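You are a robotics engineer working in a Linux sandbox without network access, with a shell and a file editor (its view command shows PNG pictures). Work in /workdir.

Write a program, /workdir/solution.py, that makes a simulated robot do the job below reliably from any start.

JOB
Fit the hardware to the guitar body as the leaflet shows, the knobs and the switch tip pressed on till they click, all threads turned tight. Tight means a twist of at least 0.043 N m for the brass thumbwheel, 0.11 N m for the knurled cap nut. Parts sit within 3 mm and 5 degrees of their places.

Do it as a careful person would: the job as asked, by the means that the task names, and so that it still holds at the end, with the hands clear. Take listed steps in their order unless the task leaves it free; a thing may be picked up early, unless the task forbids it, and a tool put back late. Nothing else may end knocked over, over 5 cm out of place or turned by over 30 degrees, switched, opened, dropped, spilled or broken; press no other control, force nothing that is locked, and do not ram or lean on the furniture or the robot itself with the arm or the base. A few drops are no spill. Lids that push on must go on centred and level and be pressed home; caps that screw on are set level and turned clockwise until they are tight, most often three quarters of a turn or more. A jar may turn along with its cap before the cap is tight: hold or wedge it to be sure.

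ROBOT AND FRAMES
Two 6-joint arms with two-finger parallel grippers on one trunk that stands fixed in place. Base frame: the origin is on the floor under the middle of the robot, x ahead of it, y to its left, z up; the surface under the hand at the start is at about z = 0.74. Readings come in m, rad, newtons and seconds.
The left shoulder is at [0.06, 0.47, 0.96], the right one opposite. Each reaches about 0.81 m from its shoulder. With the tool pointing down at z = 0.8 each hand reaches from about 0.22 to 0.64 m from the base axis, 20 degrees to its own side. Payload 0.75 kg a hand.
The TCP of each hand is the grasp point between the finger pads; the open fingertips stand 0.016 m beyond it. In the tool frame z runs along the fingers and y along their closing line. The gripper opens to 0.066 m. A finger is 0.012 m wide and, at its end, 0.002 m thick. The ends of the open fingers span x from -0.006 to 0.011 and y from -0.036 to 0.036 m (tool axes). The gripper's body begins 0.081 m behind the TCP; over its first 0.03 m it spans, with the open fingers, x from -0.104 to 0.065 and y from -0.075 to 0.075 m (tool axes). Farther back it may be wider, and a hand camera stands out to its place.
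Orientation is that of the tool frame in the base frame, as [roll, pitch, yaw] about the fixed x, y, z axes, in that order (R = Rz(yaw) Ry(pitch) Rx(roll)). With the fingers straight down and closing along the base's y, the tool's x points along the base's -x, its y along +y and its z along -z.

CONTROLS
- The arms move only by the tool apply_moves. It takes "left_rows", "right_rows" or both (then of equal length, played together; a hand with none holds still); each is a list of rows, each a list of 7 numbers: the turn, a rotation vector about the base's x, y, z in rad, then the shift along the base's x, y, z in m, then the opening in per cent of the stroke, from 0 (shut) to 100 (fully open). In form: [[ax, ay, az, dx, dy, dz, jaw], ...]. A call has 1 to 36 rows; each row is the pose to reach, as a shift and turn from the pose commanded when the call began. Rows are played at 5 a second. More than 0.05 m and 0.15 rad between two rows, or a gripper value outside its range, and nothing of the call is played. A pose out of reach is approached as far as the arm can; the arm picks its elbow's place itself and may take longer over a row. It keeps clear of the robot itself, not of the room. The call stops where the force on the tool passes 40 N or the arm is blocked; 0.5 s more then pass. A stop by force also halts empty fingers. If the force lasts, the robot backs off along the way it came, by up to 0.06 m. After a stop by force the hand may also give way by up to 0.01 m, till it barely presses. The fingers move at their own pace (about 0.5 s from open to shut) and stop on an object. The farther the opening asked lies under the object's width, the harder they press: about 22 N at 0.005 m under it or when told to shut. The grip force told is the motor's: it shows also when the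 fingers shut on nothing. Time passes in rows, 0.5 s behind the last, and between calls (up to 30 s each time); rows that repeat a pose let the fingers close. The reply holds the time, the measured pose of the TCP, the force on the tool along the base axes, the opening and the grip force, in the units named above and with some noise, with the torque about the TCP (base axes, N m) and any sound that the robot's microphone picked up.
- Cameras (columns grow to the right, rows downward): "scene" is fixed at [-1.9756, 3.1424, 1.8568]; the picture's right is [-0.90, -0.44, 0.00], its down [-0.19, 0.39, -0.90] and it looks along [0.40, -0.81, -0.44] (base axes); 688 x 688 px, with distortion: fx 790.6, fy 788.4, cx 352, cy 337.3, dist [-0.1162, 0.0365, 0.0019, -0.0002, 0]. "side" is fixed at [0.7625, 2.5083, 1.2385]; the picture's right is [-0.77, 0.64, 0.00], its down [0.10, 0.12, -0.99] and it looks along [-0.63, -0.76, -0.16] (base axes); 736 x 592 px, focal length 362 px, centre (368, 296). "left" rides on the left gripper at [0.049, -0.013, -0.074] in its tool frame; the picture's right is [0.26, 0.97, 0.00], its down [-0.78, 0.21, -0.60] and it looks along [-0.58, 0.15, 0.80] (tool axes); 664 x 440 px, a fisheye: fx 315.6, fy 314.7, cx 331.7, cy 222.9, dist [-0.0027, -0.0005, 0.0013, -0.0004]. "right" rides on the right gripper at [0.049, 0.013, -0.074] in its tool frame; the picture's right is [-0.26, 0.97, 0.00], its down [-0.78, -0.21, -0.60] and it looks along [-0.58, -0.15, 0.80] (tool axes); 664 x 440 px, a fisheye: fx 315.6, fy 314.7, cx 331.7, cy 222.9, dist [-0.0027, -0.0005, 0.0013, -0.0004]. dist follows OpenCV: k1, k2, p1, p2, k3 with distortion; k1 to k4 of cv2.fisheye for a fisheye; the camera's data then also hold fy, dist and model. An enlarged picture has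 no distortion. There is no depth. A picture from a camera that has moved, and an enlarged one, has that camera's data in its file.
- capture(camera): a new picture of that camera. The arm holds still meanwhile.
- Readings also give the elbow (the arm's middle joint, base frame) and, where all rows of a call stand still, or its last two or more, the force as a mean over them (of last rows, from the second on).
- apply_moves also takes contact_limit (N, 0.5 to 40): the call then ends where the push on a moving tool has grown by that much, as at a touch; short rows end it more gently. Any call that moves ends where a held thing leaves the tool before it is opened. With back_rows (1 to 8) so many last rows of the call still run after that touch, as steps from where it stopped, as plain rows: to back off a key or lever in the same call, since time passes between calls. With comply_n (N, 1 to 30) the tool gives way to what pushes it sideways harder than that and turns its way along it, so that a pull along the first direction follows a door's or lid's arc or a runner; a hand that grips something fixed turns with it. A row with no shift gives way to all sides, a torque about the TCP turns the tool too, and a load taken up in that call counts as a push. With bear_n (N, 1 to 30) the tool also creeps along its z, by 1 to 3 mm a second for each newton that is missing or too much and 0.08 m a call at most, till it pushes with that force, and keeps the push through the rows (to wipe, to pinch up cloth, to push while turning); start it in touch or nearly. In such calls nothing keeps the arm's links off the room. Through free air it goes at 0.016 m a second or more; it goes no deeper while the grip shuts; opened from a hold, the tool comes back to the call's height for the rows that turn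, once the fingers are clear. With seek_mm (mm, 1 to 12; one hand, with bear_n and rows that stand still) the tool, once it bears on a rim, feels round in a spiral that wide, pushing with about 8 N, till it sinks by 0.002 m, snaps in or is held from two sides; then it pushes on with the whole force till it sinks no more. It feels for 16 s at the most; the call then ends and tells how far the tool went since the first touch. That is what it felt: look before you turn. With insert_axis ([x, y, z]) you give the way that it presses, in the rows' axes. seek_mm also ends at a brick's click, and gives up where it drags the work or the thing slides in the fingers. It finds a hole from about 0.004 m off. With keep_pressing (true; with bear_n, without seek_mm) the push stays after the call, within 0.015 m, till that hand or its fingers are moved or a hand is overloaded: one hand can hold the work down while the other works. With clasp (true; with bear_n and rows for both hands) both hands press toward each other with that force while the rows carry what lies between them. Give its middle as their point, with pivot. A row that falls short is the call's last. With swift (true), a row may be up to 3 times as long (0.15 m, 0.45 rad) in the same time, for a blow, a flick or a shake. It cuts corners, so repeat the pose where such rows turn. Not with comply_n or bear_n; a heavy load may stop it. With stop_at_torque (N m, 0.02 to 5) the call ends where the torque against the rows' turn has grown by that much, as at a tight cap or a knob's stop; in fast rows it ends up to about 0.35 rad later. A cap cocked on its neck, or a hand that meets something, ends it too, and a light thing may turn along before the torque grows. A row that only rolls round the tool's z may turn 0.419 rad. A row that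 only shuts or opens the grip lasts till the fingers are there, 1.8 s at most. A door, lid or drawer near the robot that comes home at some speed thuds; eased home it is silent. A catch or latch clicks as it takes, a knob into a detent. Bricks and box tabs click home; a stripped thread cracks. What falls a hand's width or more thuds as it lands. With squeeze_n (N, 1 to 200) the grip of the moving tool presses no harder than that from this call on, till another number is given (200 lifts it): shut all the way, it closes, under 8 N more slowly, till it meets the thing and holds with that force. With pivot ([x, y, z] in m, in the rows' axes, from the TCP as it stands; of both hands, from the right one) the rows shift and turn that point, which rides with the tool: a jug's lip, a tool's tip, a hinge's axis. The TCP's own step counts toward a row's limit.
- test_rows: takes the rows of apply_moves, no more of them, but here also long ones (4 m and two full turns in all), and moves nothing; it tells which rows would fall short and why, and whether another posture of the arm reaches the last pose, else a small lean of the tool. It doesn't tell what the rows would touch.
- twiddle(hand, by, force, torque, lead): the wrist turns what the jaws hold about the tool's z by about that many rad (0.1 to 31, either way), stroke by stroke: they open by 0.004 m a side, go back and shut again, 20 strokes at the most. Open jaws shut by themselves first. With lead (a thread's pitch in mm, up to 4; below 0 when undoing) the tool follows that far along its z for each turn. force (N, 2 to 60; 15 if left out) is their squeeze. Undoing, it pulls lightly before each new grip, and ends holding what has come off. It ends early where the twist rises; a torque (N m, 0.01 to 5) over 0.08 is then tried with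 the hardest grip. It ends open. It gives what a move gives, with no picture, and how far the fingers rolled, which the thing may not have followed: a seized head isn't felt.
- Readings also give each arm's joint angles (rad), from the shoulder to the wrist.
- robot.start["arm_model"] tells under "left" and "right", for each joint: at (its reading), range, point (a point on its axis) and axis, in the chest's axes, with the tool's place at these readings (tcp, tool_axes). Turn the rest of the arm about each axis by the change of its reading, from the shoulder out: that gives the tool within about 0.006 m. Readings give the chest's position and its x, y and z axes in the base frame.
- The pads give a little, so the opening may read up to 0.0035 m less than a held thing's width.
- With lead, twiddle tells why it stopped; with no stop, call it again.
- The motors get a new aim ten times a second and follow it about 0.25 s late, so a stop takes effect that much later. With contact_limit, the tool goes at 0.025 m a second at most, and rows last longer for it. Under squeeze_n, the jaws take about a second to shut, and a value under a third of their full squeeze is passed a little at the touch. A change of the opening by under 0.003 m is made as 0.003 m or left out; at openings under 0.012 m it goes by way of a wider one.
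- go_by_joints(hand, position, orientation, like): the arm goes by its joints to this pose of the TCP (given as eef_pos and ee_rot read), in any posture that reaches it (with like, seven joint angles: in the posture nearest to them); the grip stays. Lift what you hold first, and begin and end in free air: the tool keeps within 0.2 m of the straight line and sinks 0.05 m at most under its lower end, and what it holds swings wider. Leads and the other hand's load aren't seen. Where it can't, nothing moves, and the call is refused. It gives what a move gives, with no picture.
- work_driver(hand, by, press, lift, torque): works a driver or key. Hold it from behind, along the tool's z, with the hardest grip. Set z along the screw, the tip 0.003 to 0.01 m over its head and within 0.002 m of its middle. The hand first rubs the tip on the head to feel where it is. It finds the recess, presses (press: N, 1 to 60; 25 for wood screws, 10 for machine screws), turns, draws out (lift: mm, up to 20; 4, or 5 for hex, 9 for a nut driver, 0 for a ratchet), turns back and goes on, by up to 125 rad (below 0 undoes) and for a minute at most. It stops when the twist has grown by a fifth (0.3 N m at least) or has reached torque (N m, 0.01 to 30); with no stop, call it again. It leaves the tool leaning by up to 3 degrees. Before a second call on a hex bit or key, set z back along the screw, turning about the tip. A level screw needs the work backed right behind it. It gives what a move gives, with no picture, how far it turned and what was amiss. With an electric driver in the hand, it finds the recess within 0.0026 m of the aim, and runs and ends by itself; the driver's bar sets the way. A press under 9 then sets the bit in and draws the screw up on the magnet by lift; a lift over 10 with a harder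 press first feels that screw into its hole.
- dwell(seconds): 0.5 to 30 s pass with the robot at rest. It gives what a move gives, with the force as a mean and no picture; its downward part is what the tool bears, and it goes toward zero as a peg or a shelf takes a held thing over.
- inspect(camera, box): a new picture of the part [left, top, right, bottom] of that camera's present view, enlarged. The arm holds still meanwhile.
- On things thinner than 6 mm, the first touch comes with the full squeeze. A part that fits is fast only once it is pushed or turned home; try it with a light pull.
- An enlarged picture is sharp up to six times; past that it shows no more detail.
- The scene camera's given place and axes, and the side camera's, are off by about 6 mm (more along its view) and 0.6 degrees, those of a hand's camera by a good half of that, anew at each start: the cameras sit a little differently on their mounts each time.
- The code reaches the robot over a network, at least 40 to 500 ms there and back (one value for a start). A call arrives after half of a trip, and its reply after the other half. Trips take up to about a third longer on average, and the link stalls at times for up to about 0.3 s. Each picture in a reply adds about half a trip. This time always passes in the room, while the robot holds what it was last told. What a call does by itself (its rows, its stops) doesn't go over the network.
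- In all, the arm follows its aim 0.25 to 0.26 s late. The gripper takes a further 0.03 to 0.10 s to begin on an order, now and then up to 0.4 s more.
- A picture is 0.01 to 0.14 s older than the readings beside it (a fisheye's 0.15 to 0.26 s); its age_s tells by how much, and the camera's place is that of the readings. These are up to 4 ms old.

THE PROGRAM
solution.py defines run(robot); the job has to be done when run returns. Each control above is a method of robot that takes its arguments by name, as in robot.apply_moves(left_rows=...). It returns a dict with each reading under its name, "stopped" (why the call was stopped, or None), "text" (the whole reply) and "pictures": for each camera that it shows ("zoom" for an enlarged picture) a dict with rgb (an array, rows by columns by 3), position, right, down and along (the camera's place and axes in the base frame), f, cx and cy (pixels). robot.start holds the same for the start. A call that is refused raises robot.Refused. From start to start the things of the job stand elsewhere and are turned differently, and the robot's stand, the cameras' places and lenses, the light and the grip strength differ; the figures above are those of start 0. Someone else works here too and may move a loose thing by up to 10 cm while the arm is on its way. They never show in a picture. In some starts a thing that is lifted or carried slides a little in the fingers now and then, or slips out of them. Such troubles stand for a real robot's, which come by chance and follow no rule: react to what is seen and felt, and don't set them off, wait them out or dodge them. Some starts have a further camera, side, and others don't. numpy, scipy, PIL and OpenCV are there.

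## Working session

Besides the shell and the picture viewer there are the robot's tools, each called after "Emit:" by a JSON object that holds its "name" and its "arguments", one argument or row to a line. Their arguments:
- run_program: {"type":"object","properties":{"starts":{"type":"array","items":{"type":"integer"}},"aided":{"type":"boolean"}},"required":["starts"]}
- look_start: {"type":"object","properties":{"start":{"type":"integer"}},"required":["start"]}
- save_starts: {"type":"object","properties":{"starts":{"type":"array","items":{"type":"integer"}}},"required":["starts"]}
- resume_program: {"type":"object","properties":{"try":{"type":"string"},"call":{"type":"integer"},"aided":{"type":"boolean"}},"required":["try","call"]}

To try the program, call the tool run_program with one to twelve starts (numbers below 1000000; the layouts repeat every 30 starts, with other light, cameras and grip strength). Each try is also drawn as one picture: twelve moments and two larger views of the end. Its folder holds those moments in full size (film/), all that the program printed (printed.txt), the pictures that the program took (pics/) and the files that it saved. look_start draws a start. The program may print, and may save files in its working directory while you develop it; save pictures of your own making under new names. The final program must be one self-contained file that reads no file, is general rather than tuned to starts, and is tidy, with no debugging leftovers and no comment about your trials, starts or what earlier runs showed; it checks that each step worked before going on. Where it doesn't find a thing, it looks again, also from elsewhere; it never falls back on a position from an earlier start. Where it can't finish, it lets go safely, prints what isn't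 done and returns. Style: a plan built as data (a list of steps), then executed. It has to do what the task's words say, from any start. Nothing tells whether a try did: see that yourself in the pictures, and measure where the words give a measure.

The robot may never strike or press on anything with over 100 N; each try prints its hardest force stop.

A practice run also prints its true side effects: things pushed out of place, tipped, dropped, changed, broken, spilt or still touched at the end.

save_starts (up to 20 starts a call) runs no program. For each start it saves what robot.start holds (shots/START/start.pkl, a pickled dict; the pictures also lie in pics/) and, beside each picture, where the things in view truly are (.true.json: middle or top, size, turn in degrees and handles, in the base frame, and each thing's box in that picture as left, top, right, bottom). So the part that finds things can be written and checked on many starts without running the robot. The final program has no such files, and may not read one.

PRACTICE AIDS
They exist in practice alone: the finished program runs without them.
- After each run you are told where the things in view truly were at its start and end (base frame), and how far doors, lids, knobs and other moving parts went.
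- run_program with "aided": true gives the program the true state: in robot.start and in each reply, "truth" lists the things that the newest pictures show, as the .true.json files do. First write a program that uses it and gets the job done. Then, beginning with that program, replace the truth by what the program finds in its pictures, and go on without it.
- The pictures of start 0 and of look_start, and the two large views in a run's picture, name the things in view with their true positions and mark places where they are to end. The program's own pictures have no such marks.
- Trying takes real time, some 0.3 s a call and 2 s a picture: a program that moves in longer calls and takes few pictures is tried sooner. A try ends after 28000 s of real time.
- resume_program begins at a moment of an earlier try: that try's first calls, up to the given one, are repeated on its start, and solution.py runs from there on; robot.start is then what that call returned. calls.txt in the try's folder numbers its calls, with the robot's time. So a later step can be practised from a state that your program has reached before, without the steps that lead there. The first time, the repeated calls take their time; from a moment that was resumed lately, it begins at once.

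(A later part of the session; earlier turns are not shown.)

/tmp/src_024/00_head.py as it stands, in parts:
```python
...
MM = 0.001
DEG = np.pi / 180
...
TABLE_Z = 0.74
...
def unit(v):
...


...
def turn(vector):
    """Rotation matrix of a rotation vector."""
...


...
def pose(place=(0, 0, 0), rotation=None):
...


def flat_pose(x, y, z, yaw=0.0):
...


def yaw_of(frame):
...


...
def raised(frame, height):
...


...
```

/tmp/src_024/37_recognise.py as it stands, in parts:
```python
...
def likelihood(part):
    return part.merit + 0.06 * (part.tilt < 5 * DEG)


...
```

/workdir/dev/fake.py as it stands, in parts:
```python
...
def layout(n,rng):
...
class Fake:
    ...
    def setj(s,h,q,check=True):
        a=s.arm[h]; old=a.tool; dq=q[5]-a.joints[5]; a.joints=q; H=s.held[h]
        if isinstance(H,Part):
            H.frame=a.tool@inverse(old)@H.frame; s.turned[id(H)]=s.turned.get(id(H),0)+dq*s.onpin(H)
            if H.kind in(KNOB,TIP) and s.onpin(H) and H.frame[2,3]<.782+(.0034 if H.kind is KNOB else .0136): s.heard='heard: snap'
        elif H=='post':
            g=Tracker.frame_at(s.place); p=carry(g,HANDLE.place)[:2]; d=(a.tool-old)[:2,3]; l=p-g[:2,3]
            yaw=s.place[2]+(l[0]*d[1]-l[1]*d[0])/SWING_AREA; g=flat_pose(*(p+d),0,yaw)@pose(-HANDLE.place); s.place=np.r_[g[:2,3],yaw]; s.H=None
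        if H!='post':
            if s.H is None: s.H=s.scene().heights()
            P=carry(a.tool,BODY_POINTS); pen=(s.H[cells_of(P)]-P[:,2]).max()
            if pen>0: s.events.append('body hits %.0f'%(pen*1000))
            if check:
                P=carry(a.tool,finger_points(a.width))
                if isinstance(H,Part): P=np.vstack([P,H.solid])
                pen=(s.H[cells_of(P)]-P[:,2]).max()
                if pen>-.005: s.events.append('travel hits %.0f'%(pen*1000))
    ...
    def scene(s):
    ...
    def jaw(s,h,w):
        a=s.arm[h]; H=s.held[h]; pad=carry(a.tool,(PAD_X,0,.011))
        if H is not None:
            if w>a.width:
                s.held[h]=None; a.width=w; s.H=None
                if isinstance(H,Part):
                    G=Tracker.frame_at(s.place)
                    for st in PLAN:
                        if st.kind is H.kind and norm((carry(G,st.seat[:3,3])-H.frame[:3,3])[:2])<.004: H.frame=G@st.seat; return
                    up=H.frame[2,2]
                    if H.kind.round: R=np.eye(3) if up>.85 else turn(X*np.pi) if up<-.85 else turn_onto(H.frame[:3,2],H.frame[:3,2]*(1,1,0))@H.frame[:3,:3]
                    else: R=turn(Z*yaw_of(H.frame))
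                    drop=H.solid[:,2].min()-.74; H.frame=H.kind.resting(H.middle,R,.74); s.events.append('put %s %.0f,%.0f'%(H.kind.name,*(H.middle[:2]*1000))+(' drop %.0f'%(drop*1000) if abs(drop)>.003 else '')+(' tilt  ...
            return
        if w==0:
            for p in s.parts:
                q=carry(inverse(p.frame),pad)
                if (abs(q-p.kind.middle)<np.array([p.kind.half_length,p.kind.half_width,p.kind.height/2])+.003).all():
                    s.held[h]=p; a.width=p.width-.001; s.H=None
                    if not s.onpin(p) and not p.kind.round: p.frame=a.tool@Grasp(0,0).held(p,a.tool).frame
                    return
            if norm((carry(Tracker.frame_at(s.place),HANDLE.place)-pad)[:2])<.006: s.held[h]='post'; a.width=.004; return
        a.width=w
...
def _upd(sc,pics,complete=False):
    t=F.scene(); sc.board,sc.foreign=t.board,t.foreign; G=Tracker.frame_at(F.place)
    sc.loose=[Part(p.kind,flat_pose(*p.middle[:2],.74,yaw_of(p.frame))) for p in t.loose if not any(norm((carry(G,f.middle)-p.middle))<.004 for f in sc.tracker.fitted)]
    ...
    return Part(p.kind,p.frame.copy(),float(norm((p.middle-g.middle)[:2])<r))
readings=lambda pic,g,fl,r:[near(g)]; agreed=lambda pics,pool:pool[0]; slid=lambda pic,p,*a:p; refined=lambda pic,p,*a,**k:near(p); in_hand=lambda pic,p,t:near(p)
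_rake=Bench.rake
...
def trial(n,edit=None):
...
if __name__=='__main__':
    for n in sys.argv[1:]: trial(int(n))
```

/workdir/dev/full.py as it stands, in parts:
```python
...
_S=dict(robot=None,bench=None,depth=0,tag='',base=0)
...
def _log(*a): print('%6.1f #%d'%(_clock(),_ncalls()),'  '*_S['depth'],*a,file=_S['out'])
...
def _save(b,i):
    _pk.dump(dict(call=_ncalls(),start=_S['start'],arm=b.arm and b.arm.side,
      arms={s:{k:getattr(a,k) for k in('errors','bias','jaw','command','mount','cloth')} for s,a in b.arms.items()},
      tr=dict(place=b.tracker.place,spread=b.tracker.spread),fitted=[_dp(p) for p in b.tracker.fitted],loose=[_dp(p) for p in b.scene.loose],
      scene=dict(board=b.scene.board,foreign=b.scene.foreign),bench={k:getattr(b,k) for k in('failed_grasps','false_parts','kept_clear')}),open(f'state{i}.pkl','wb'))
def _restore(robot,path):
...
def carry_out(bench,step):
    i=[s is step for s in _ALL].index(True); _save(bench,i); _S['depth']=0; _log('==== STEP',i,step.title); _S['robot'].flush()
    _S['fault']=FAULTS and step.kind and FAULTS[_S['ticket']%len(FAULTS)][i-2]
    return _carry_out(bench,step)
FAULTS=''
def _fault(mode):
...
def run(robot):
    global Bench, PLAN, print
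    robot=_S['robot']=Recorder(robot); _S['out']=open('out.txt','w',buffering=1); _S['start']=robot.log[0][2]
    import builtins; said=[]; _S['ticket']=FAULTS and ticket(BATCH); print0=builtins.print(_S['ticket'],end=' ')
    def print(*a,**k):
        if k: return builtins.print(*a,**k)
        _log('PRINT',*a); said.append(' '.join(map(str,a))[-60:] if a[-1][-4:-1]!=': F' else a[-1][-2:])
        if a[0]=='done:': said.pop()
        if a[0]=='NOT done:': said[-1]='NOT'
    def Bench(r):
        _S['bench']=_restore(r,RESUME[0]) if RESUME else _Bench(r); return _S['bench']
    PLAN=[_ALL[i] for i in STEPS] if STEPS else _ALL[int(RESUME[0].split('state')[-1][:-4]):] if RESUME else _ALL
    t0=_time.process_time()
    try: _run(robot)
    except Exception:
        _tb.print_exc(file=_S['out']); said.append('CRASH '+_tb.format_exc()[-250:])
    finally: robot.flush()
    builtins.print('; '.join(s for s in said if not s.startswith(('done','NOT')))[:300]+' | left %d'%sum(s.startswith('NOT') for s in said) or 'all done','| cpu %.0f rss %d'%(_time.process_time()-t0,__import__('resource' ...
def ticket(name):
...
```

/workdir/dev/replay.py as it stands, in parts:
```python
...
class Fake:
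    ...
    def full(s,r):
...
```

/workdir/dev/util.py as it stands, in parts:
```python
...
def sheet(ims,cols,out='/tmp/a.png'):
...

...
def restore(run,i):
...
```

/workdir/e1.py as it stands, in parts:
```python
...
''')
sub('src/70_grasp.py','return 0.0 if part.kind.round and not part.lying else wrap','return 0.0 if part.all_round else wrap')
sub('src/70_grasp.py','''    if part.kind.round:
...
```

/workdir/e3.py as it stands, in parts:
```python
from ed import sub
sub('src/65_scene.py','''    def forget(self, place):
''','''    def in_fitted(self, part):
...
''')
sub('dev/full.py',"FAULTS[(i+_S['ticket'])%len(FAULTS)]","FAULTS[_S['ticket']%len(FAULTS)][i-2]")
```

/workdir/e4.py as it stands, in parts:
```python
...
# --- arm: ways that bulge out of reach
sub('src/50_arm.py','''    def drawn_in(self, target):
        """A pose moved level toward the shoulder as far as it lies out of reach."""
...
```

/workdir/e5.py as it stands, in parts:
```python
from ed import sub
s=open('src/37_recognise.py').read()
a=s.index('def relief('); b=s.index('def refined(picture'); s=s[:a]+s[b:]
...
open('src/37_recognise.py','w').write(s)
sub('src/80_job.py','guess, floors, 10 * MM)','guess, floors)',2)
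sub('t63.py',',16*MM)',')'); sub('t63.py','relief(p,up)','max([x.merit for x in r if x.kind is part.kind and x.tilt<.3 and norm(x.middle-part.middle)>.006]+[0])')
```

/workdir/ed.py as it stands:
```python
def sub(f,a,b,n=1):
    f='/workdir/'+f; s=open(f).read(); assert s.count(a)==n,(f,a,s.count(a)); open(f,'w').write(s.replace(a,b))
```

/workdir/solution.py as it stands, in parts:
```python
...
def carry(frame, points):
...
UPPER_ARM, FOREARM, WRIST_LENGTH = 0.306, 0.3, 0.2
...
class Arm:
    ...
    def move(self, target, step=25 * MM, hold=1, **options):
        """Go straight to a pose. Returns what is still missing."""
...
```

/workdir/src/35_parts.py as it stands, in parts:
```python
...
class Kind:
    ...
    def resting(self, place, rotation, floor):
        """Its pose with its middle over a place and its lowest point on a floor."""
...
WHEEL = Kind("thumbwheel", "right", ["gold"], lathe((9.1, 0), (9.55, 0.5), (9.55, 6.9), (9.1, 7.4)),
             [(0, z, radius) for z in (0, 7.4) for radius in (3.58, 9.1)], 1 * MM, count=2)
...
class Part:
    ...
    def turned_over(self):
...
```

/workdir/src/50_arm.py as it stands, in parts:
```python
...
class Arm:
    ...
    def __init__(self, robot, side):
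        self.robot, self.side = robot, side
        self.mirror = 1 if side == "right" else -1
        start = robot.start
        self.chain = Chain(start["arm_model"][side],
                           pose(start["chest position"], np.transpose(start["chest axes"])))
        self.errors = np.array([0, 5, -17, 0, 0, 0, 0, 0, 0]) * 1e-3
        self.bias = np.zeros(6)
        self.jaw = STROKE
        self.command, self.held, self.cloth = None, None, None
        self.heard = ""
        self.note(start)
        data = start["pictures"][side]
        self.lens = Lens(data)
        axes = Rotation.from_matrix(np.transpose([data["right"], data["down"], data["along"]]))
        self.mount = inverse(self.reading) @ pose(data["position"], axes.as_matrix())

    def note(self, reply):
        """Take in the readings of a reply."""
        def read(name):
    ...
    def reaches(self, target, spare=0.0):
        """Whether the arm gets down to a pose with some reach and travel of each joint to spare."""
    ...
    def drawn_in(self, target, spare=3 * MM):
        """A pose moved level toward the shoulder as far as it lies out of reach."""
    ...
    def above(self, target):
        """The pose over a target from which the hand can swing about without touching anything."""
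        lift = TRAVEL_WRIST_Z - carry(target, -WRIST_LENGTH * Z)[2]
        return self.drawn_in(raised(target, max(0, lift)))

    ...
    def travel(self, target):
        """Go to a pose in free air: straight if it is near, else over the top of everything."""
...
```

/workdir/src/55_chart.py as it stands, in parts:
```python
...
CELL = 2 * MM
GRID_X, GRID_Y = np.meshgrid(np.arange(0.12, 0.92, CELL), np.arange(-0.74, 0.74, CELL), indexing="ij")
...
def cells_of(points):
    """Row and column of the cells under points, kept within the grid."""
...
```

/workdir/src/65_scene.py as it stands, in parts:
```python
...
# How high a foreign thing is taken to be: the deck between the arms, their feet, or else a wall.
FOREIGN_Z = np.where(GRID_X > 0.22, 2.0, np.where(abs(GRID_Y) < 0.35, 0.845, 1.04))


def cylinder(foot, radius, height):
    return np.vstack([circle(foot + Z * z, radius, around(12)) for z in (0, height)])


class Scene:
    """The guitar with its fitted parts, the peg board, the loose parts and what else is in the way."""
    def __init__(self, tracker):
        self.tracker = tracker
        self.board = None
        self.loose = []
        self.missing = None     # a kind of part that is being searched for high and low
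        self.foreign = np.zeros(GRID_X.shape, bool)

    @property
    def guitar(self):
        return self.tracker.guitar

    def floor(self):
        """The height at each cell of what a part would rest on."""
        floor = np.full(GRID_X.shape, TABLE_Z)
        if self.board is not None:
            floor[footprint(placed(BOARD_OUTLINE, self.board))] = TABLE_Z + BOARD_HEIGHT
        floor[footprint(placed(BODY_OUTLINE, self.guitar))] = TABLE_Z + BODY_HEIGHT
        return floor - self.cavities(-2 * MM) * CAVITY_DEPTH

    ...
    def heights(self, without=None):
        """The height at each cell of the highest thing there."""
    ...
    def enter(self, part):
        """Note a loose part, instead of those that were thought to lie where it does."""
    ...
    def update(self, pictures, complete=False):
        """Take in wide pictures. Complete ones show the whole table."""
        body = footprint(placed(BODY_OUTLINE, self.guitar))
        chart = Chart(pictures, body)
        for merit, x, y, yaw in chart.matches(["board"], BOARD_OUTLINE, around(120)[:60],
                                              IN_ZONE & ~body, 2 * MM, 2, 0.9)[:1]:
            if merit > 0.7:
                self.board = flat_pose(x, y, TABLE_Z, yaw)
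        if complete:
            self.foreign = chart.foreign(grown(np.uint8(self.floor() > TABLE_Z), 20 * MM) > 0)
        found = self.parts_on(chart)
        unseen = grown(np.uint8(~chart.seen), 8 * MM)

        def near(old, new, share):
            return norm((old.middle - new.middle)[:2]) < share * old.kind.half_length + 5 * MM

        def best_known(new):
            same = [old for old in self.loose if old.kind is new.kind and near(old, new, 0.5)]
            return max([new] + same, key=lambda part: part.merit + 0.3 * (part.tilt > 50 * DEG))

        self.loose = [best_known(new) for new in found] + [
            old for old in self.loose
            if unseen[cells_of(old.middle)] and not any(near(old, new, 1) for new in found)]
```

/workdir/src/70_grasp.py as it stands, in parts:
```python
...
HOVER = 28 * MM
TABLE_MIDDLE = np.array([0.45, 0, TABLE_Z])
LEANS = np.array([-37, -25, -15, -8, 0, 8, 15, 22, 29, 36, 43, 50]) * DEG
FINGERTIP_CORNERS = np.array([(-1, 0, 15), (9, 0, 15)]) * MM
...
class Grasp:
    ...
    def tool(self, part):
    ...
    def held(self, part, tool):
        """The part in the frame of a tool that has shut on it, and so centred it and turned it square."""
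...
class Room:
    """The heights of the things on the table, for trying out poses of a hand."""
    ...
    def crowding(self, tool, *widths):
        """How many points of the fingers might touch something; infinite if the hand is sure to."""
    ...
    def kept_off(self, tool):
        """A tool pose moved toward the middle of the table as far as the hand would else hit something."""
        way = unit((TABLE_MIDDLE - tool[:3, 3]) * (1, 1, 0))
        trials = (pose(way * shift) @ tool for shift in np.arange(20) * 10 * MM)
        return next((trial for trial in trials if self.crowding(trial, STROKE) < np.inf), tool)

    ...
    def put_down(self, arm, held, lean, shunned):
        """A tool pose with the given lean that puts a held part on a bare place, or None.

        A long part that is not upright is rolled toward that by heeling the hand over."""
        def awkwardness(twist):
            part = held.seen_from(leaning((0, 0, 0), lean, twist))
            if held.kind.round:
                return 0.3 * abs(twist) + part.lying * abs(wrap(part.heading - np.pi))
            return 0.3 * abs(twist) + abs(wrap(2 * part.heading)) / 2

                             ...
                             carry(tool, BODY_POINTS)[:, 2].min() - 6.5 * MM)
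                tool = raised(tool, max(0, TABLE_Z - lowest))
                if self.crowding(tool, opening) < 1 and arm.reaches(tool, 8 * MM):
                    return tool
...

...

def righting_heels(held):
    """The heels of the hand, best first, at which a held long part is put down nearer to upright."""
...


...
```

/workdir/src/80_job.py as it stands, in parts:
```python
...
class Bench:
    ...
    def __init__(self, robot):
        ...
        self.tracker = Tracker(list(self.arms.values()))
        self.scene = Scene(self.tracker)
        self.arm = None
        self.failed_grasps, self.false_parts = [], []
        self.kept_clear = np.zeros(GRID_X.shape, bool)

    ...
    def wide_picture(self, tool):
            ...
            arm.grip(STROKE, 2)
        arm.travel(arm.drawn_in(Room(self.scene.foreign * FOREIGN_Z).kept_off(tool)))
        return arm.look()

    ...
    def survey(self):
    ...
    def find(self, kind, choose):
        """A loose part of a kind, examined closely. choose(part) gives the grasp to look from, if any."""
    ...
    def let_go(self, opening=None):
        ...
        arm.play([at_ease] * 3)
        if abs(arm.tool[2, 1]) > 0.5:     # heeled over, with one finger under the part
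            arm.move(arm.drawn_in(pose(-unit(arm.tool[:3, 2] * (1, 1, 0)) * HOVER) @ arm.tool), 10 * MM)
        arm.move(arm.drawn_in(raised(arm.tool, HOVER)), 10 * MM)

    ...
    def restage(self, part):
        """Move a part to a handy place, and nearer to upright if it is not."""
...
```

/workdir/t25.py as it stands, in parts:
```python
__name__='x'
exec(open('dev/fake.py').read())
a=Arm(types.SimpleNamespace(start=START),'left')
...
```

```bash
cd /workdir; python3 - <<'EOF'
from ed import sub
sub('dev/fake.py','readings=lambda pic,g,fl,r:','readings=lambda pic,g,fl:')
sub('dev/fake.py',"else: R=turn(Z*yaw_of(H.frame))","else: R=turn(Z*yaw_of(H.frame))@turn(X*(0 if up>.65 else np.pi if up<-.55 else np.copysign(np.pi/2,H.frame[2,1])))")
sub('dev/fake.py',"""    for n in sys.argv[1:]: trial(int(n))""","""    def upset(parts,rng):
        for p in parts:
            if not p.kind.round and rng.random()<.7: p.frame=p.kind.resting(p.middle,p.frame[:3,:3]@turn(X*DEG*rng.choice([90,-90,p.kind.upset])),.74)
        w=[p for p in parts if p.kind is WHEEL][0]; w.frame=flat_pose(rng.uniform(.3,.55),F0-.61+.027,.74)
    for n in sys.argv[1:]:
        F0=layout(int(n)%30,np.random.default_rng(0))[1][1]
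        trial(int(n),upset if os.environ.get('U') else None)""")
EOF
export OMP_NUM_THREADS=1; (python3 dev/fake.py 0 2 7 9 > /tmp/f1.txt 2>&1 &  U=1 python3 dev/fake.py 1 3 5 8 > /tmp/f2.txt 2>&1; wait); cat /tmp/f1.txt /tmp/f2.txt
```

```text
0 t791 n435 cpu28 yaw-40 put knob 374,-392; put bridge 422,408 || []
2 t893 n495 cpu31 yaw-32 put knob 374,-400; put tailpiece 506,474; put cap nut 422,-450 tilt 90; put cap nut 422,-450; put cap nut 422,-450 || []
7 t843 n468 cpu35 yaw-32 put cream pickup 466,448; put black pickup 512,340; put tailpiece 372,352; put switch tip 430,-400 || []
9 t737 n403 cpu22 yaw-32  || []
1 t1058 n589 cpu57 yaw-32 put cap nut 430,-400; body hits 935; put thumbwheel 368,-408; put tailpiece 418,388 drop 18 tilt 90; put tailpiece 418,388 drop 6; put cream pickup 424,394 drop 5 tilt 90; put cream pickup 424,394; put black pickup 430,400 drop 5 tilt 90; put black pickup 430, || []
3 t933 n515 cpu40 yaw-32 put thumbwheel 430,-444; put bridge 386,430 drop 22; put tailpiece 410,486 drop 6; put cream pickup 384,424; put knob 430,-444 || []
5 t937 n520 cpu41 yaw-40 put cap nut 392,-392; put black pickup 444,474; put thumbwheel 440,-348; put bridge 430,366 drop 6; put tailpiece 430,360 drop 20; put cap nut 392,-392 || []
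8 t986 n543 cpu39 yaw-32 put knob 386,-408; put bridge 396,354 drop 6; put thumbwheel 396,-474; put tailpiece 390,350 drop 36; rake cap nut; put cap nut 374,-344 || []
```

```bash
cd /workdir; python3 - <<'EOF'
from ed import sub
sub('dev/fake.py',"            if pen>0: s.events.append('body hits %.0f'%(pen*1000))","            if pen>0: s.events.append('body hits %.0f'%(pen*1000)); os.environ.get('V') and sys.stdout.write('%s %s %s\\n'%([f.name for f in traceback.extract_stack()][5:],P[(s.H[cells_of(P)]-P[:,2]).argmax()],a.tool[:3,3]))")
sub('src/70_grasp.py','''                tool = raised(tool, max(0, TABLE_Z - lowest))
                if self.crowding(tool, opening) < 1 and arm.reaches(tool, 8 * MM):''','''                tool = raised(tool, max(0, TABLE_Z - lowest))
                if lowest > TABLE_Z - 25 * MM and self.crowding(tool, opening) < 1 and arm.reaches(tool, 8 * MM):''')
EOF
export OMP_NUM_THREADS=1; (V=1 U=1 python3 dev/fake.py 1 | grep -v ^done > /tmp/f1.txt 2>&1 &  V=1 U=1 python3 dev/fake.py 8 | grep -v ^done > /tmp/f2.txt 2>&1; wait); cat /tmp/f1.txt /tmp/f2.txt
```

```text
['fetch', 'restage', 'put_down', 'travel', 'jump', 'go_by_joints', 'setj'] [ 0.442 -0.646  1.065] [ 0.482 -0.593  0.929]
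['fetch', 'restage', 'put_down', 'travel', 'jump', 'go_by_joints', 'setj'] [ 0.446 -0.643  1.041] [ 0.459 -0.575  0.917]
['fetch', 'restage', 'put_down', 'travel', 'jump', 'go_by_joints', 'setj'] [ 0.477 -0.643  1.018] [ 0.438 -0.555  0.909]
1 t1058 n589 cpu52 yaw-32 put cap nut 430,-400; body hits 935; put thumbwheel 368,-408; put tailpiece 418,388 drop 18 tilt 90; put tailpiece 418,388 drop 6; put cream pickup 424,394 drop 5 tilt 90; put cream pickup 424,394; put black pickup 430,400 drop 5 tilt 90; put black pickup 430, || []
8 t1029 n567 cpu40 yaw-32 put knob 386,-408; put bridge 396,354 drop 6; put thumbwheel 396,-474; put tailpiece 390,350 tilt 90; put tailpiece 390,350 drop 6; rake cap nut; put cap nut 374,-344 || []
```

```bash
cd /workdir; python3 - <<'EOF'
from ed import sub
sub('src/65_scene.py','''FOREIGN_Z = np.where(GRID_X > 0.22, 2.0, np.where(abs(GRID_Y) < 0.35, 0.845, 1.04))
''','''WALL_Z = 2.0
FOREIGN_Z = np.where(GRID_X > 0.22, WALL_Z, np.where(abs(GRID_Y) < 0.35, 0.845, 1.04))
TABLE_MIDDLE = np.array([0.45, 0, TABLE_Z])
HAND_RADIUS = 0.14
''')
sub('src/70_grasp.py','''TABLE_MIDDLE = np.array([0.45, 0, TABLE_Z])
''','')
sub('src/65_scene.py','''def cylinder(foot''','''def inward(tool):
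    return unit((TABLE_MIDDLE - tool[:3, 3]) * (1, 1, 0))


def cylinder(foot''')
sub('src/70_grasp.py','''        way = unit((TABLE_MIDDLE - tool[:3, 3]) * (1, 1, 0))
        trials = (pose(way * shift) @ tool for''','''        trials = (pose(inward(tool) * shift) @ tool for''')
sub('src/65_scene.py','''        self.foreign = np.zeros(GRID_X.shape, bool)

''','''        self.foreign = np.zeros(GRID_X.shape, bool)
        self.leeway = np.ones(GRID_X.shape)     # each cell's distance from the walls

''')
sub('src/65_scene.py','''    def floor(self):''','''    def off_walls(self, tool):
        """A tool pose moved away from the walls until the hand can turn about there."""
        return pose(inward(tool) * max(0, HAND_RADIUS - self.leeway[cells_of(tool[:3, 3])])) @ tool

    def floor(self):''')
sub('src/65_scene.py','''20 * MM) > 0)
        found''','''20 * MM) > 0)
            self.leeway = CELL * cv2.distanceTransform(
                np.uint8(self.foreign * FOREIGN_Z < WALL_Z), cv2.DIST_L2, 5)
        found''')
sub('src/80_job.py','arm.travel(arm.drawn_in(Room(self.scene.foreign * FOREIGN_Z).kept_off(tool)))','arm.travel(self.scene.off_walls(arm.drawn_in(tool)))')
sub('src/80_job.py','''        self.scene = Scene(self.tracker)
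''','''        self.scene = Scene(self.tracker)
        for arm in self.arms.values():
            arm.off_walls = self.scene.off_walls
''')
sub('src/50_arm.py','''        self.heard = ""
        self.note(start)''','''        self.off_walls = lambda tool: tool
        self.heard = ""
        self.note(start)''')
sub('src/50_arm.py','''        return self.drawn_in(raised(target, max(0, lift)))''','''        return self.drawn_in(self.off_walls(self.drawn_in(raised(target, max(0, lift)))))''')
sub('dev/fake.py','sc.board,sc.foreign=t.board,t.foreign;','sc.board,sc.foreign=t.board,t.foreign; sc.leeway=CELL*cv2.distanceTransform(np.uint8(sc.foreign*FOREIGN_Z<WALL_Z),cv2.DIST_L2,5);')
sub('dev/full.py','foreign=b.scene.foreign)','foreign=b.scene.foreign,leeway=b.scene.leeway)')
EOF
cat > t69.py <<'EOF'
exec(open('dev/util.py').read())
ims=[]
for run in ['020_start2','020_start7','020_start13','021_start9','021_start25','022_start15','022_start28','024_start39']:
    b=restore(run,1); f=b.scene.foreign; lee=CELL*cv2.distanceTransform(np.uint8(f*FOREIGN_Z<WALL_Z),cv2.DIST_L2,5)
    im=np.zeros(f.shape+(3,),np.uint8); im[lee<HAND_RADIUS]=(60,60,0); im[f]=(0,0,200); im[b.scene.heights()*~f>.742]=(200,200,200)
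    ims.append(np.ascontiguousarray(cv2.resize(im[::-1,::-1],None,fx=.7,fy=.7)))
sheet(ims,2)
EOF
python3 t69.py; export OMP_NUM_THREADS=1; (V=1 U=1 python3 dev/fake.py 1 4| grep -v ^done > /tmp/f1.txt 2>&1 &  V=1 U=1 python3 dev/fake.py 8 12| grep -v ^done > /tmp/f2.txt 2>&1; wait); cat /tmp/f1.txt /tmp/f2.txt
```

```text
1 t1058 n589 cpu55 yaw-32 put cap nut 430,-400; put thumbwheel 368,-408; put tailpiece 418,388 drop 18 tilt 90; put tailpiece 418,388 drop 6; put cream pickup 424,394 drop 5 tilt 90; put cream pickup 424,394; put black pickup 430,400 drop 5 tilt 90; put black pickup 430,400 || []
['use', 'park', 'jump', 'go_by_joints', 'setj'] [0.392 0.589 1.064] [0.452 0.455 1.029]
['use', 'park', 'jump', 'go_by_joints', 'setj'] [0.385 0.598 1.087] [0.454 0.476 1.029]
['use', 'park', 'jump', 'go_by_joints', 'setj'] [0.374 0.59  1.093] [0.447 0.491 1.023]
['use', 'park', 'jump', 'go_by_joints', 'setj'] [0.377 0.596 1.113] [0.432 0.497 1.013]
['fetch', 'restage', 'put_down', 'let_go', 'move', 'follow', 'play', 'apply_moves', 'setj'] [0.173 0.275 0.837] [0.302 0.376 0.76 ]
['fetch', 'restage', 'put_down', 'let_go', 'move', 'follow', 'play', 'apply_moves', 'setj'] [0.173 0.275 0.837] [0.302 0.376 0.76 ]
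4 t1029 n571 cpu40 yaw-32 put black pickup 416,348 drop 5 tilt 90; body hits 936; put thumbwheel 454,-452; put bridge 320,406 drop 7; body hits 8; put tailpiece 398,482 drop 6; put cap nut 454,-450; put cap nut 454,-450; put black pickup 430,400 || []
8 t1030 n567 cpu45 yaw-32 put knob 386,-408; put bridge 396,354 drop 6; put thumbwheel 396,-474; put tailpiece 390,350 tilt 90; put tailpiece 390,350 drop 6; rake cap nut; put cap nut 374,-344 || []
['fetch', 'restage', 'put_down', 'let_go', 'move', 'follow', 'play', 'apply_moves', 'setj'] [0.173 0.49  0.839] [0.4   0.414 0.778]
['fetch', 'restage', 'put_down', 'let_go', 'move', 'follow', 'play', 'apply_moves', 'setj'] [0.172 0.516 0.837] [0.392 0.418 0.778]
['fetch', 'restage', 'put_down', 'let_go', 'move', 'follow', 'play', 'apply_moves', 'setj'] [0.172 0.516 0.837] [0.392 0.418 0.778]
['fetch', 'restage', 'put_down', 'let_go', 'move', 'follow', 'play', 'apply_moves', 'setj'] [0.172 0.516 0.846] [0.392 0.418 0.788]
['fetch', 'restage', 'put_down', 'let_go', 'move', 'follow', 'play', 'apply_moves', 'setj'] [0.172 0.516 0.856] [0.392 0.418 0.797]
['fetch', 'restage', 'put_down', 'let_go', 'move', 'follow', 'play', 'apply_moves', 'setj'] [0.172 0.516 0.865] [0.392 0.418 0.806]
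['fetch', 'restage', 'put_down', 'let_go', 'move', 'follow', 'play', 'apply_moves', 'setj'] [0.172 0.516 0.865] [0.392 0.418 0.806]
['fetch', 'find', 'confirmed', 'examine', 'close_picture', 'travel', 'rise', 'move', 'follow', 'play', 'apply_moves', 'setj'] [0.173 0.516 0.896] [0.383 0.398 0.841]
['fetch', 'find', 'confirmed', 'examine', 'close_picture', 'travel', 'rise', 'move', 'follow', 'play', 'apply_moves', 'setj'] [0.174 0.518 0.927] [0.377 0.386 0.874]
['fetch', 'find', 'confirmed', 'examine', 'close_picture', 'travel', 'rise', 'move', 'follow', 'play', 'apply_moves', 'setj'] [0.175 0.52  0.959] [0.373 0.382 0.904]
['fetch', 'find', 'confirmed', 'examine', 'close_picture', 'travel', 'rise', 'move', 'follow', 'play', 'apply_moves', 'setj'] [0.175 0.52  0.992] [0.375 0.387 0.933]
['fetch', 'find', 'confirmed', 'examine', 'close_picture', 'travel', 'rise', 'move', 'follow', 'play', 'apply_moves', 'setj'] [0.174 0.519 1.024] [0.381 0.399 0.963]
['fetch', 'find', 'confirmed', 'examine', 'close_picture', 'travel', 'jump', 'go_by_joints', 'setj'] [0.369 0.596 1.008] [0.456 0.472 0.998]
['fetch', 'find', 'confirmed', 'examine', 'close_picture', 'travel', 'jump', 'go_by_joints', 'setj'] [0.373 0.601 1.013] [0.467 0.485 0.989]
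['fetch', 'find', 'confirmed', 'examine', 'close_picture', 'travel', 'jump', 'go_by_joints', 'setj'] [0.376 0.602 1.015] [0.472 0.492 0.976]
['fetch', 'find', 'confirmed', 'examine', 'close_picture', 'travel', 'jump', 'go_by_joints', 'setj'] [0.38  0.599 1.015] [0.473 0.492 0.96 ]
['fetch', 'find', 'confirmed', 'examine', 'close_picture', 'travel', 'jump', 'go_by_joints', 'setj'] [0.385 0.592 1.012] [0.47  0.487 0.943]
12 t1057 n587 cpu54 yaw-32 put cap nut 458,-432; put thumbwheel 406,-338; put bridge 426,400 drop 7; put tailpiece 426,400 drop 22 tilt 90; body hits 201; put tailpiece 426,400 drop 6; put cream pickup 430,398; put black pickup 430,400; put knob 414,-414 || []
```

View /tmp/a.png

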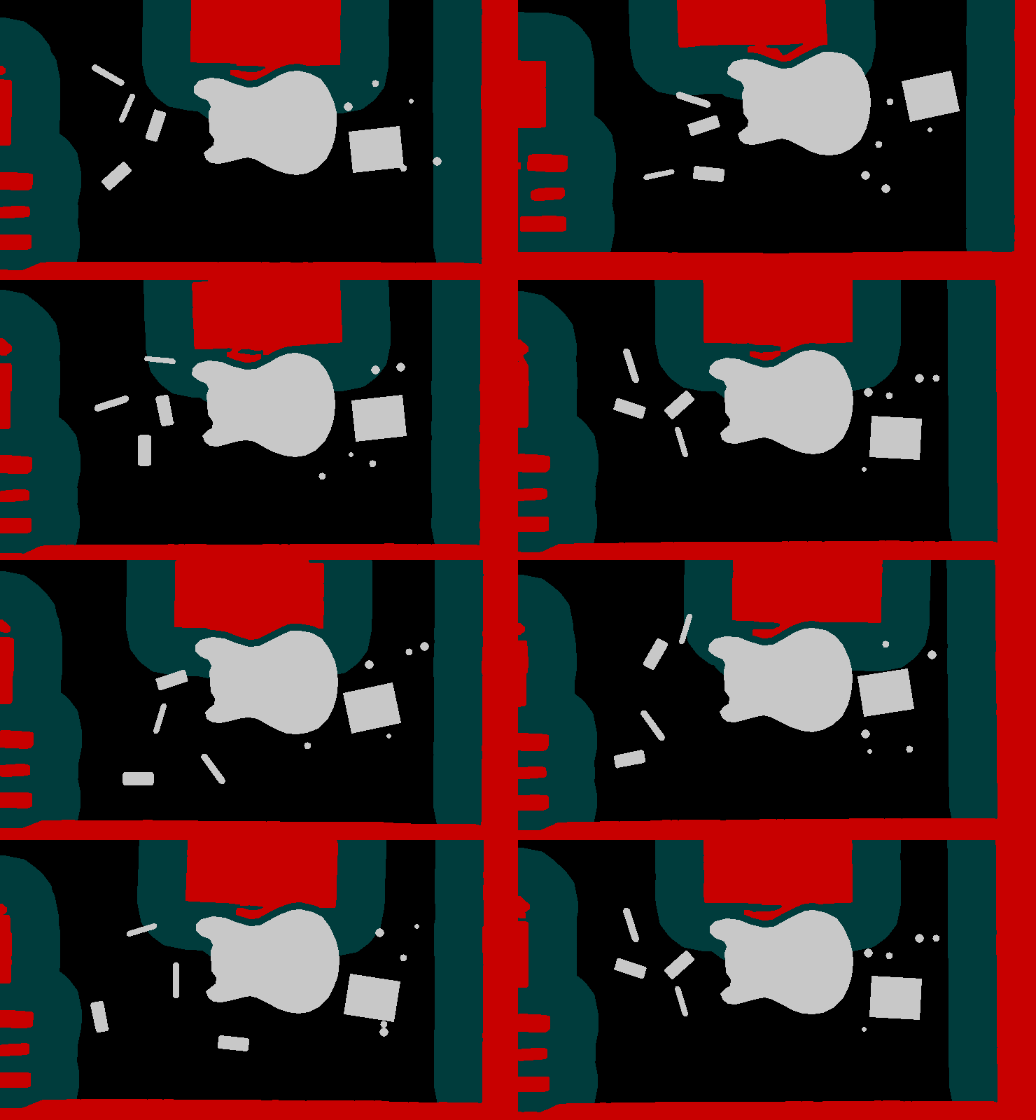

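```bash
cd /workdir; python3 - <<'EOF'
from ed import sub
sub('src/65_scene.py','''        return pose(inward(tool) * max(0, HAND_RADIUS - self.leeway[cells_of(tool[:3, 3])])) @ tool''','''        leeway = self.leeway[cells_of(carry(tool, [0 * Z, -WRIST_LENGTH * Z]))].min()
        return pose(inward(tool) * max(0, HAND_RADIUS - leeway)) @ tool''')
sub('src/70_grasp.py','''                if lowest > TABLE_Z - 25 * MM and self.crowding(tool, opening) < 1 and arm.reaches(tool, 8 * MM):
                    return tool''','''                clear = max(self.crowding(trial, opening) for trial in (tool, backed_off(tool))) < 1
                if clear and lowest > TABLE_Z - 25 * MM and arm.reaches(tool, 8 * MM):
                    return tool''')
sub('src/70_grasp.py','''def righting_heels(held):''','''def backed_off(tool):
    """The pose from which a hand can rise: if it is heeled over, a finger lies under what it put down."""
    heeled = abs(tool[2, 1]) > 0.5
    return pose(-unit(tool[:3, 2] * (1, 1, 0)) * HOVER) @ tool if heeled else tool


def righting_heels(held):''')
sub('src/80_job.py','''        if abs(arm.tool[2, 1]) > 0.5:     # heeled over, with one finger under the part
            arm.move(arm.drawn_in(pose(-unit(arm.tool[:3, 2] * (1, 1, 0)) * HOVER) @ arm.tool), 10 * MM)
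''','''        if not np.allclose(backed_off(arm.tool), arm.tool):
            arm.move(arm.drawn_in(backed_off(arm.tool)), 10 * MM)
''')
sub('src/37_recognise.py','part.merit + 0.06 * (part.tilt < 5 * DEG)','part.merit + (0.06 if part.kind.round else 0.12) * (part.tilt < 5 * DEG)')
sub('dev/full.py','''    return _carry_out(bench,step)
FAULTS=\'\'''','''    n=UPSETS and step.kind and UPSETS[_S['ticket']%len(UPSETS)][i-2]
    if n and n.isdigit():
        try: _upset(bench,step,int(n))
        except Trouble as e: _log('UPSET failed',e)
    return _carry_out(bench,step)
def _upset(b,step,n):
    global righting_heels
    old=righting_heels
    righting_heels=lambda held: np.array([62,56,-62,-56])*DEG if held.frame[2,2]<-.5 else -np.copysign([62,56],held.frame[1,2])*DEG
    _log('UPSET',n)
    try:
        for k in range(n):
            part=b.find(step.kind,lambda p:None)
            if step.kind is WHEEL and k==0: part=part.turned_over(); b.scene.enter(part)
            b.restage(part)
    finally: righting_heels=old
    b.scene.loose=[p for p in b.scene.loose if p.kind is not step.kind]; b.scene.update(b.survey()); _log('UPSET over')
UPSETS=''
FAULTS=\'\'''')
sub('dev/full.py',"_S['ticket']=FAULTS and ticket(BATCH)","_S['ticket']=(FAULTS or UPSETS) and ticket(BATCH)")
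EOF
./mk.sh "0,1,2,3,4,5,8,9"; echo "UPSETS=['--12--1----','--21---2---','2-11-------','--2---2----']; BATCH='u1'" >> solution.py
```

```text
(no output)
```

Emit:
{"name": "run_program", "arguments": {
  "starts": [9,15,17,18],
  "aided": true
}}

```text
start 9: the program ran to its end; ended at 1620 s after 972 calls; force stops 0; side effects: none; picture: runs/025_start9/film.png
truly, at the start (base frame, m): cream pickup middle [0.559, 0.275, 0.753], turned -138.0 degrees; black pickup middle [0.552, 0.414, 0.753], turned -14.0 degrees; bridge middle [0.458, 0.269, 0.747], turned -73.0 degrees; stop tailpiece middle [0.676, 0.412, 0.747], turned -72.0 degrees; brass thumbwheel middle [0.44, -0.296, 0.759], turned 87.0 degrees; brass thumbwheel middle [0.438, -0.341, 0.759], turned 87.0 degrees; knurled cap nut middle [0.585, -0.327, 0.747], turned 133.0 degrees; knurled cap nut middle [0.635, -0.46, 0.747], turned 128.0 degrees; control knob middle [0.635, -0.412, 0.748], turned 151.0 degrees; control knob middle [0.595, -0.267, 0.748], turned 25.0 degrees; switch tip middle [0.376, -0.253, 0.748], turned -114.0 degrees; peg board middle [0.468, -0.343, 0.75], turned -93.0 degrees; guitar body middle [0.568, -0.014, 0.773], turned -90.0 degrees
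truly, at the end (base frame, m): cream pickup middle [0.559, 0.275, 0.753], turned -138.0 degrees; black pickup middle [0.552, 0.414, 0.753], turned -14.0 degrees; bridge middle [0.431, 0.398, 0.747], turned -101.0 degrees; stop tailpiece middle [0.676, 0.412, 0.747], turned -72.0 degrees; brass thumbwheel middle [0.406, -0.093, 0.787], turned 100.0 degrees; brass thumbwheel middle [0.343, -0.054, 0.787], turned 157.0 degrees; knurled cap nut middle [0.585, -0.327, 0.747], turned 133.0 degrees; knurled cap nut middle [0.635, -0.46, 0.747], turned 128.0 degrees; control knob middle [0.635, -0.412, 0.748], turned 151.0 degrees; control knob middle [0.595, -0.267, 0.748], turned 25.0 degrees; peg board middle [0.467, -0.343, 0.75], turned -93.0 degrees; pole piece middle [0.225, 0.673, 0.758], turned 90.0 degrees; pole piece middle [0.225, 0.701, 0.758], turned 90.0 degrees; wound coil middle [0.31, 0.705, 0.747], turned -86.0 degrees; pickup cover middle [0.4, 0.7, 0.752], turned -93.0 degrees; drilled block middle [0.225, 0.715, 0.747], turned -90.0 degrees
3 onto the far post: the thumbwheel slipped out of the fingers; thumbwheel onto the far post: the thumbwheel is not home; onto the far post: the thumbwheel slipped out of the fingers; bridge onto the posts: the bridge sits badly in the fingers; bridge onto the posts: the bridge slipped out of the fing | left 4 | cpu 300 rss 266

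start 15: the program ran to its end; ended at 787 s after 493 calls; force stops 0; side effects: none; picture: runs/025_start15/film.png
truly, at the start (base frame, m): cream pickup middle [0.346, 0.413, 0.753], turned 13.0 degrees; black pickup middle [0.642, 0.339, 0.753], turned 58.0 degrees; bridge middle [0.721, 0.251, 0.747], turned -109.0 degrees; stop tailpiece middle [0.443, 0.35, 0.747], turned 123.0 degrees; brass thumbwheel middle [0.496, -0.277, 0.759], turned 99.0 degrees; brass thumbwheel middle [0.503, -0.321, 0.759], turned 99.0 degrees; knurled cap nut middle [0.67, -0.319, 0.747], turned 2.0 degrees; knurled cap nut middle [0.369, -0.383, 0.747], turned -5.0 degrees; control knob middle [0.413, -0.259, 0.748], turned -73.0 degrees; control knob middle [0.638, -0.45, 0.748], turned -91.0 degrees; switch tip middle [0.363, -0.27, 0.748], turned -121.0 degrees; guitar body middle [0.568, -0.014, 0.773], turned -90.0 degrees; peg board middle [0.533, -0.317, 0.75], turned -81.0 degrees
truly, at the end (base frame, m): cream pickup middle [0.425, 0.043, 0.781], turned 54.0 degrees; black pickup middle [0.376, -0.025, 0.781], turned 54.0 degrees; bridge middle [0.347, -0.064, 0.797], turned -126.0 degrees; stop tailpiece middle [0.321, -0.101, 0.794], turned 54.0 degrees; brass thumbwheel middle [0.378, -0.086, 0.787], turned 105.0 degrees; brass thumbwheel middle [0.318, -0.043, 0.787], turned 141.0 degrees; knurled cap nut middle [0.67, -0.319, 0.747], turned 2.0 degrees; knurled cap nut middle [0.369, -0.383, 0.747], turned -5.0 degrees; control knob middle [0.638, -0.45, 0.748], turned -91.0 degrees; peg board middle [0.531, -0.317, 0.75], turned -81.0 degrees; pole piece middle [0.225, 0.673, 0.758], turned 90.0 degrees; pole piece middle [0.225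, 0.701, 0.758], turned 90.0 degrees; wound coil middle [0.31, 0.705, 0.747], turned -86.0 degrees; pickup cover middle [0.4, 0.7, 0.752], turned -93.0 degrees; drilled block middle [0.225, 0.715, 0.747], turned -90.0 degrees
0 e bridge cavity: the black pickup slipped out of the fingers | left 0 | cpu 172 rss 262

start 17: the program ran to its end; ended at 1852 s after 900 calls; force stops 0; side effects: none; picture: runs/025_start17/film.png
truly, at the start (base frame, m): cream pickup middle [0.326, 0.136, 0.753], turned -112.0 degrees; black pickup middle [0.373, 0.27, 0.753], turned -113.0 degrees; bridge middle [0.677, 0.268, 0.747], turned 35.0 degrees; stop tailpiece middle [0.528, 0.265, 0.747], turned -98.0 degrees; brass thumbwheel middle [0.371, -0.307, 0.759], turned 111.0 degrees; brass thumbwheel middle [0.387, -0.349, 0.759], turned 111.0 degrees; knurled cap nut middle [0.419, -0.355, 0.757], turned -118.0 degrees; knurled cap nut middle [0.611, -0.426, 0.747], turned -59.0 degrees; control knob middle [0.655, -0.418, 0.748], turned 74.0 degrees; control knob middle [0.579, -0.265, 0.748], turned 57.0 degrees; switch tip middle [0.655, -0.252, 0.748], turned -138.0 degrees; peg board middle [0.415, -0.339, 0.75], turned -69.0 degrees; guitar body middle [0.568, -0.014, 0.773], turned -90.0 degrees
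truly, at the end (base frame, m): cream pickup middle [0.437, 0.041, 0.781], turned -124.0 degrees; black pickup middle [0.389, -0.027, 0.781], turned -125.0 degrees; bridge middle [0.362, -0.068, 0.797], turned -125.0 degrees; stop tailpiece middle [0.335, -0.105, 0.794], turned 55.0 degrees; brass thumbwheel middle [0.392, -0.088, 0.787], turned 127.0 degrees; brass thumbwheel middle [0.331, -0.046, 0.787], turned -11.0 degrees; knurled cap nut middle [0.419, -0.355, 0.757], turned -117.0 degrees; knurled cap nut middle [0.611, -0.426, 0.747], turned -59.0 degrees; control knob middle [0.655, -0.418, 0.748], turned 74.0 degrees; control knob middle [0.579, -0.265, 0.748], turned 57.0 degrees; switch tip middle [0.655, -0.252, 0.748], turned -138.0 degrees; peg board middle [0.415, -0.339, 0.75], turned -69.0 degrees; wound coil middle [0.31, 0.705, 0.747], turned -86.0 degrees; pickup cover middle [0.4, 0.7, 0.752], turned -93.0 degrees; drilled block middle [0.225, 0.715, 0.747], turned -90.0 degrees
2  | left 0 | cpu 561 rss 266

start 18: the program ran to its end; ended at 667 s after 344 calls; force stops 0; side effects: none; picture: runs/025_start18/film.png
truly, at the start (base frame, m): cream pickup middle [0.461, 0.202, 0.753], turned -97.0 degrees; black pickup middle [0.524, 0.373, 0.753], turned -9.0 degrees; bridge middle [0.454, 0.28, 0.747], turned -98.0 degrees; stop tailpiece middle [0.683, 0.215, 0.747], turned -81.0 degrees; brass thumbwheel middle [0.486, -0.375, 0.759], turned 92.0 degrees; brass thumbwheel middle [0.488, -0.42, 0.759], turned 92.0 degrees; knurled cap nut middle [0.607, -0.375, 0.747], turned -173.0 degrees; knurled cap nut middle [0.364, -0.356, 0.747], turned 43.0 degrees; control knob middle [0.646, -0.427, 0.748],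 turned -95.0 degrees; control knob middle [0.747, -0.408, 0.748], turned -135.0 degrees; switch tip middle [0.67, -0.298, 0.748], turned 130.0 degrees; guitar body middle [0.568, -0.064, 0.773], turned -90.0 degrees; peg board middle [0.518, -0.419, 0.75], turned -88.0 degrees
truly, at the end (base frame, m): cream pickup middle [0.421, 0.398, 0.753], turned -102.0 degrees; black pickup middle [0.524, 0.373, 0.753], turned -9.0 degrees; bridge middle [0.437, 0.5, 0.747], turned 168.0 degrees; stop tailpiece middle [0.683, 0.215, 0.747], turned -81.0 degrees; brass thumbwheel middle [0.383, -0.091, 0.787], turned 177.0 degrees; brass thumbwheel middle [0.326, -0.044, 0.787], turned 154.0 degrees; knurled cap nut middle [0.607, -0.375, 0.747], turned -173.0 degrees; knurled cap nut middle [0.364, -0.356, 0.747], turned 43.0 degrees; control knob middle [0.646, -0.427, 0.748], turned -95.0 degrees; control knob middle [0.747, -0.408, 0.748], turned -135.0 degrees; switch tip middle [0.67, -0.298, 0.748], turned 130.0 degrees; pole piece middle [0.225, 0.623, 0.758], turned 90.0 degrees; wound coil middle [0.31, 0.655, 0.747], turned -86.0 degrees; pickup cover middle [0.4, 0.65, 0.752], turned -93.0 degrees; pole piece middle [0.225, 0.651, 0.758], turned 90.0 degrees; drilled block middle [0.225, 0.665, 0.747], turned -90.0 degrees
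1 bridge onto the posts: a joint of the left arm is at its end; bridge onto the posts: a joint of the left arm is at its end; bridge onto the posts: a joint of the left arm is at its end; bridge onto the posts: a joint of the left arm is at its end; bridge onto the posts: a joint of the left arm is at | left 4 | cpu 119 rss 262
```

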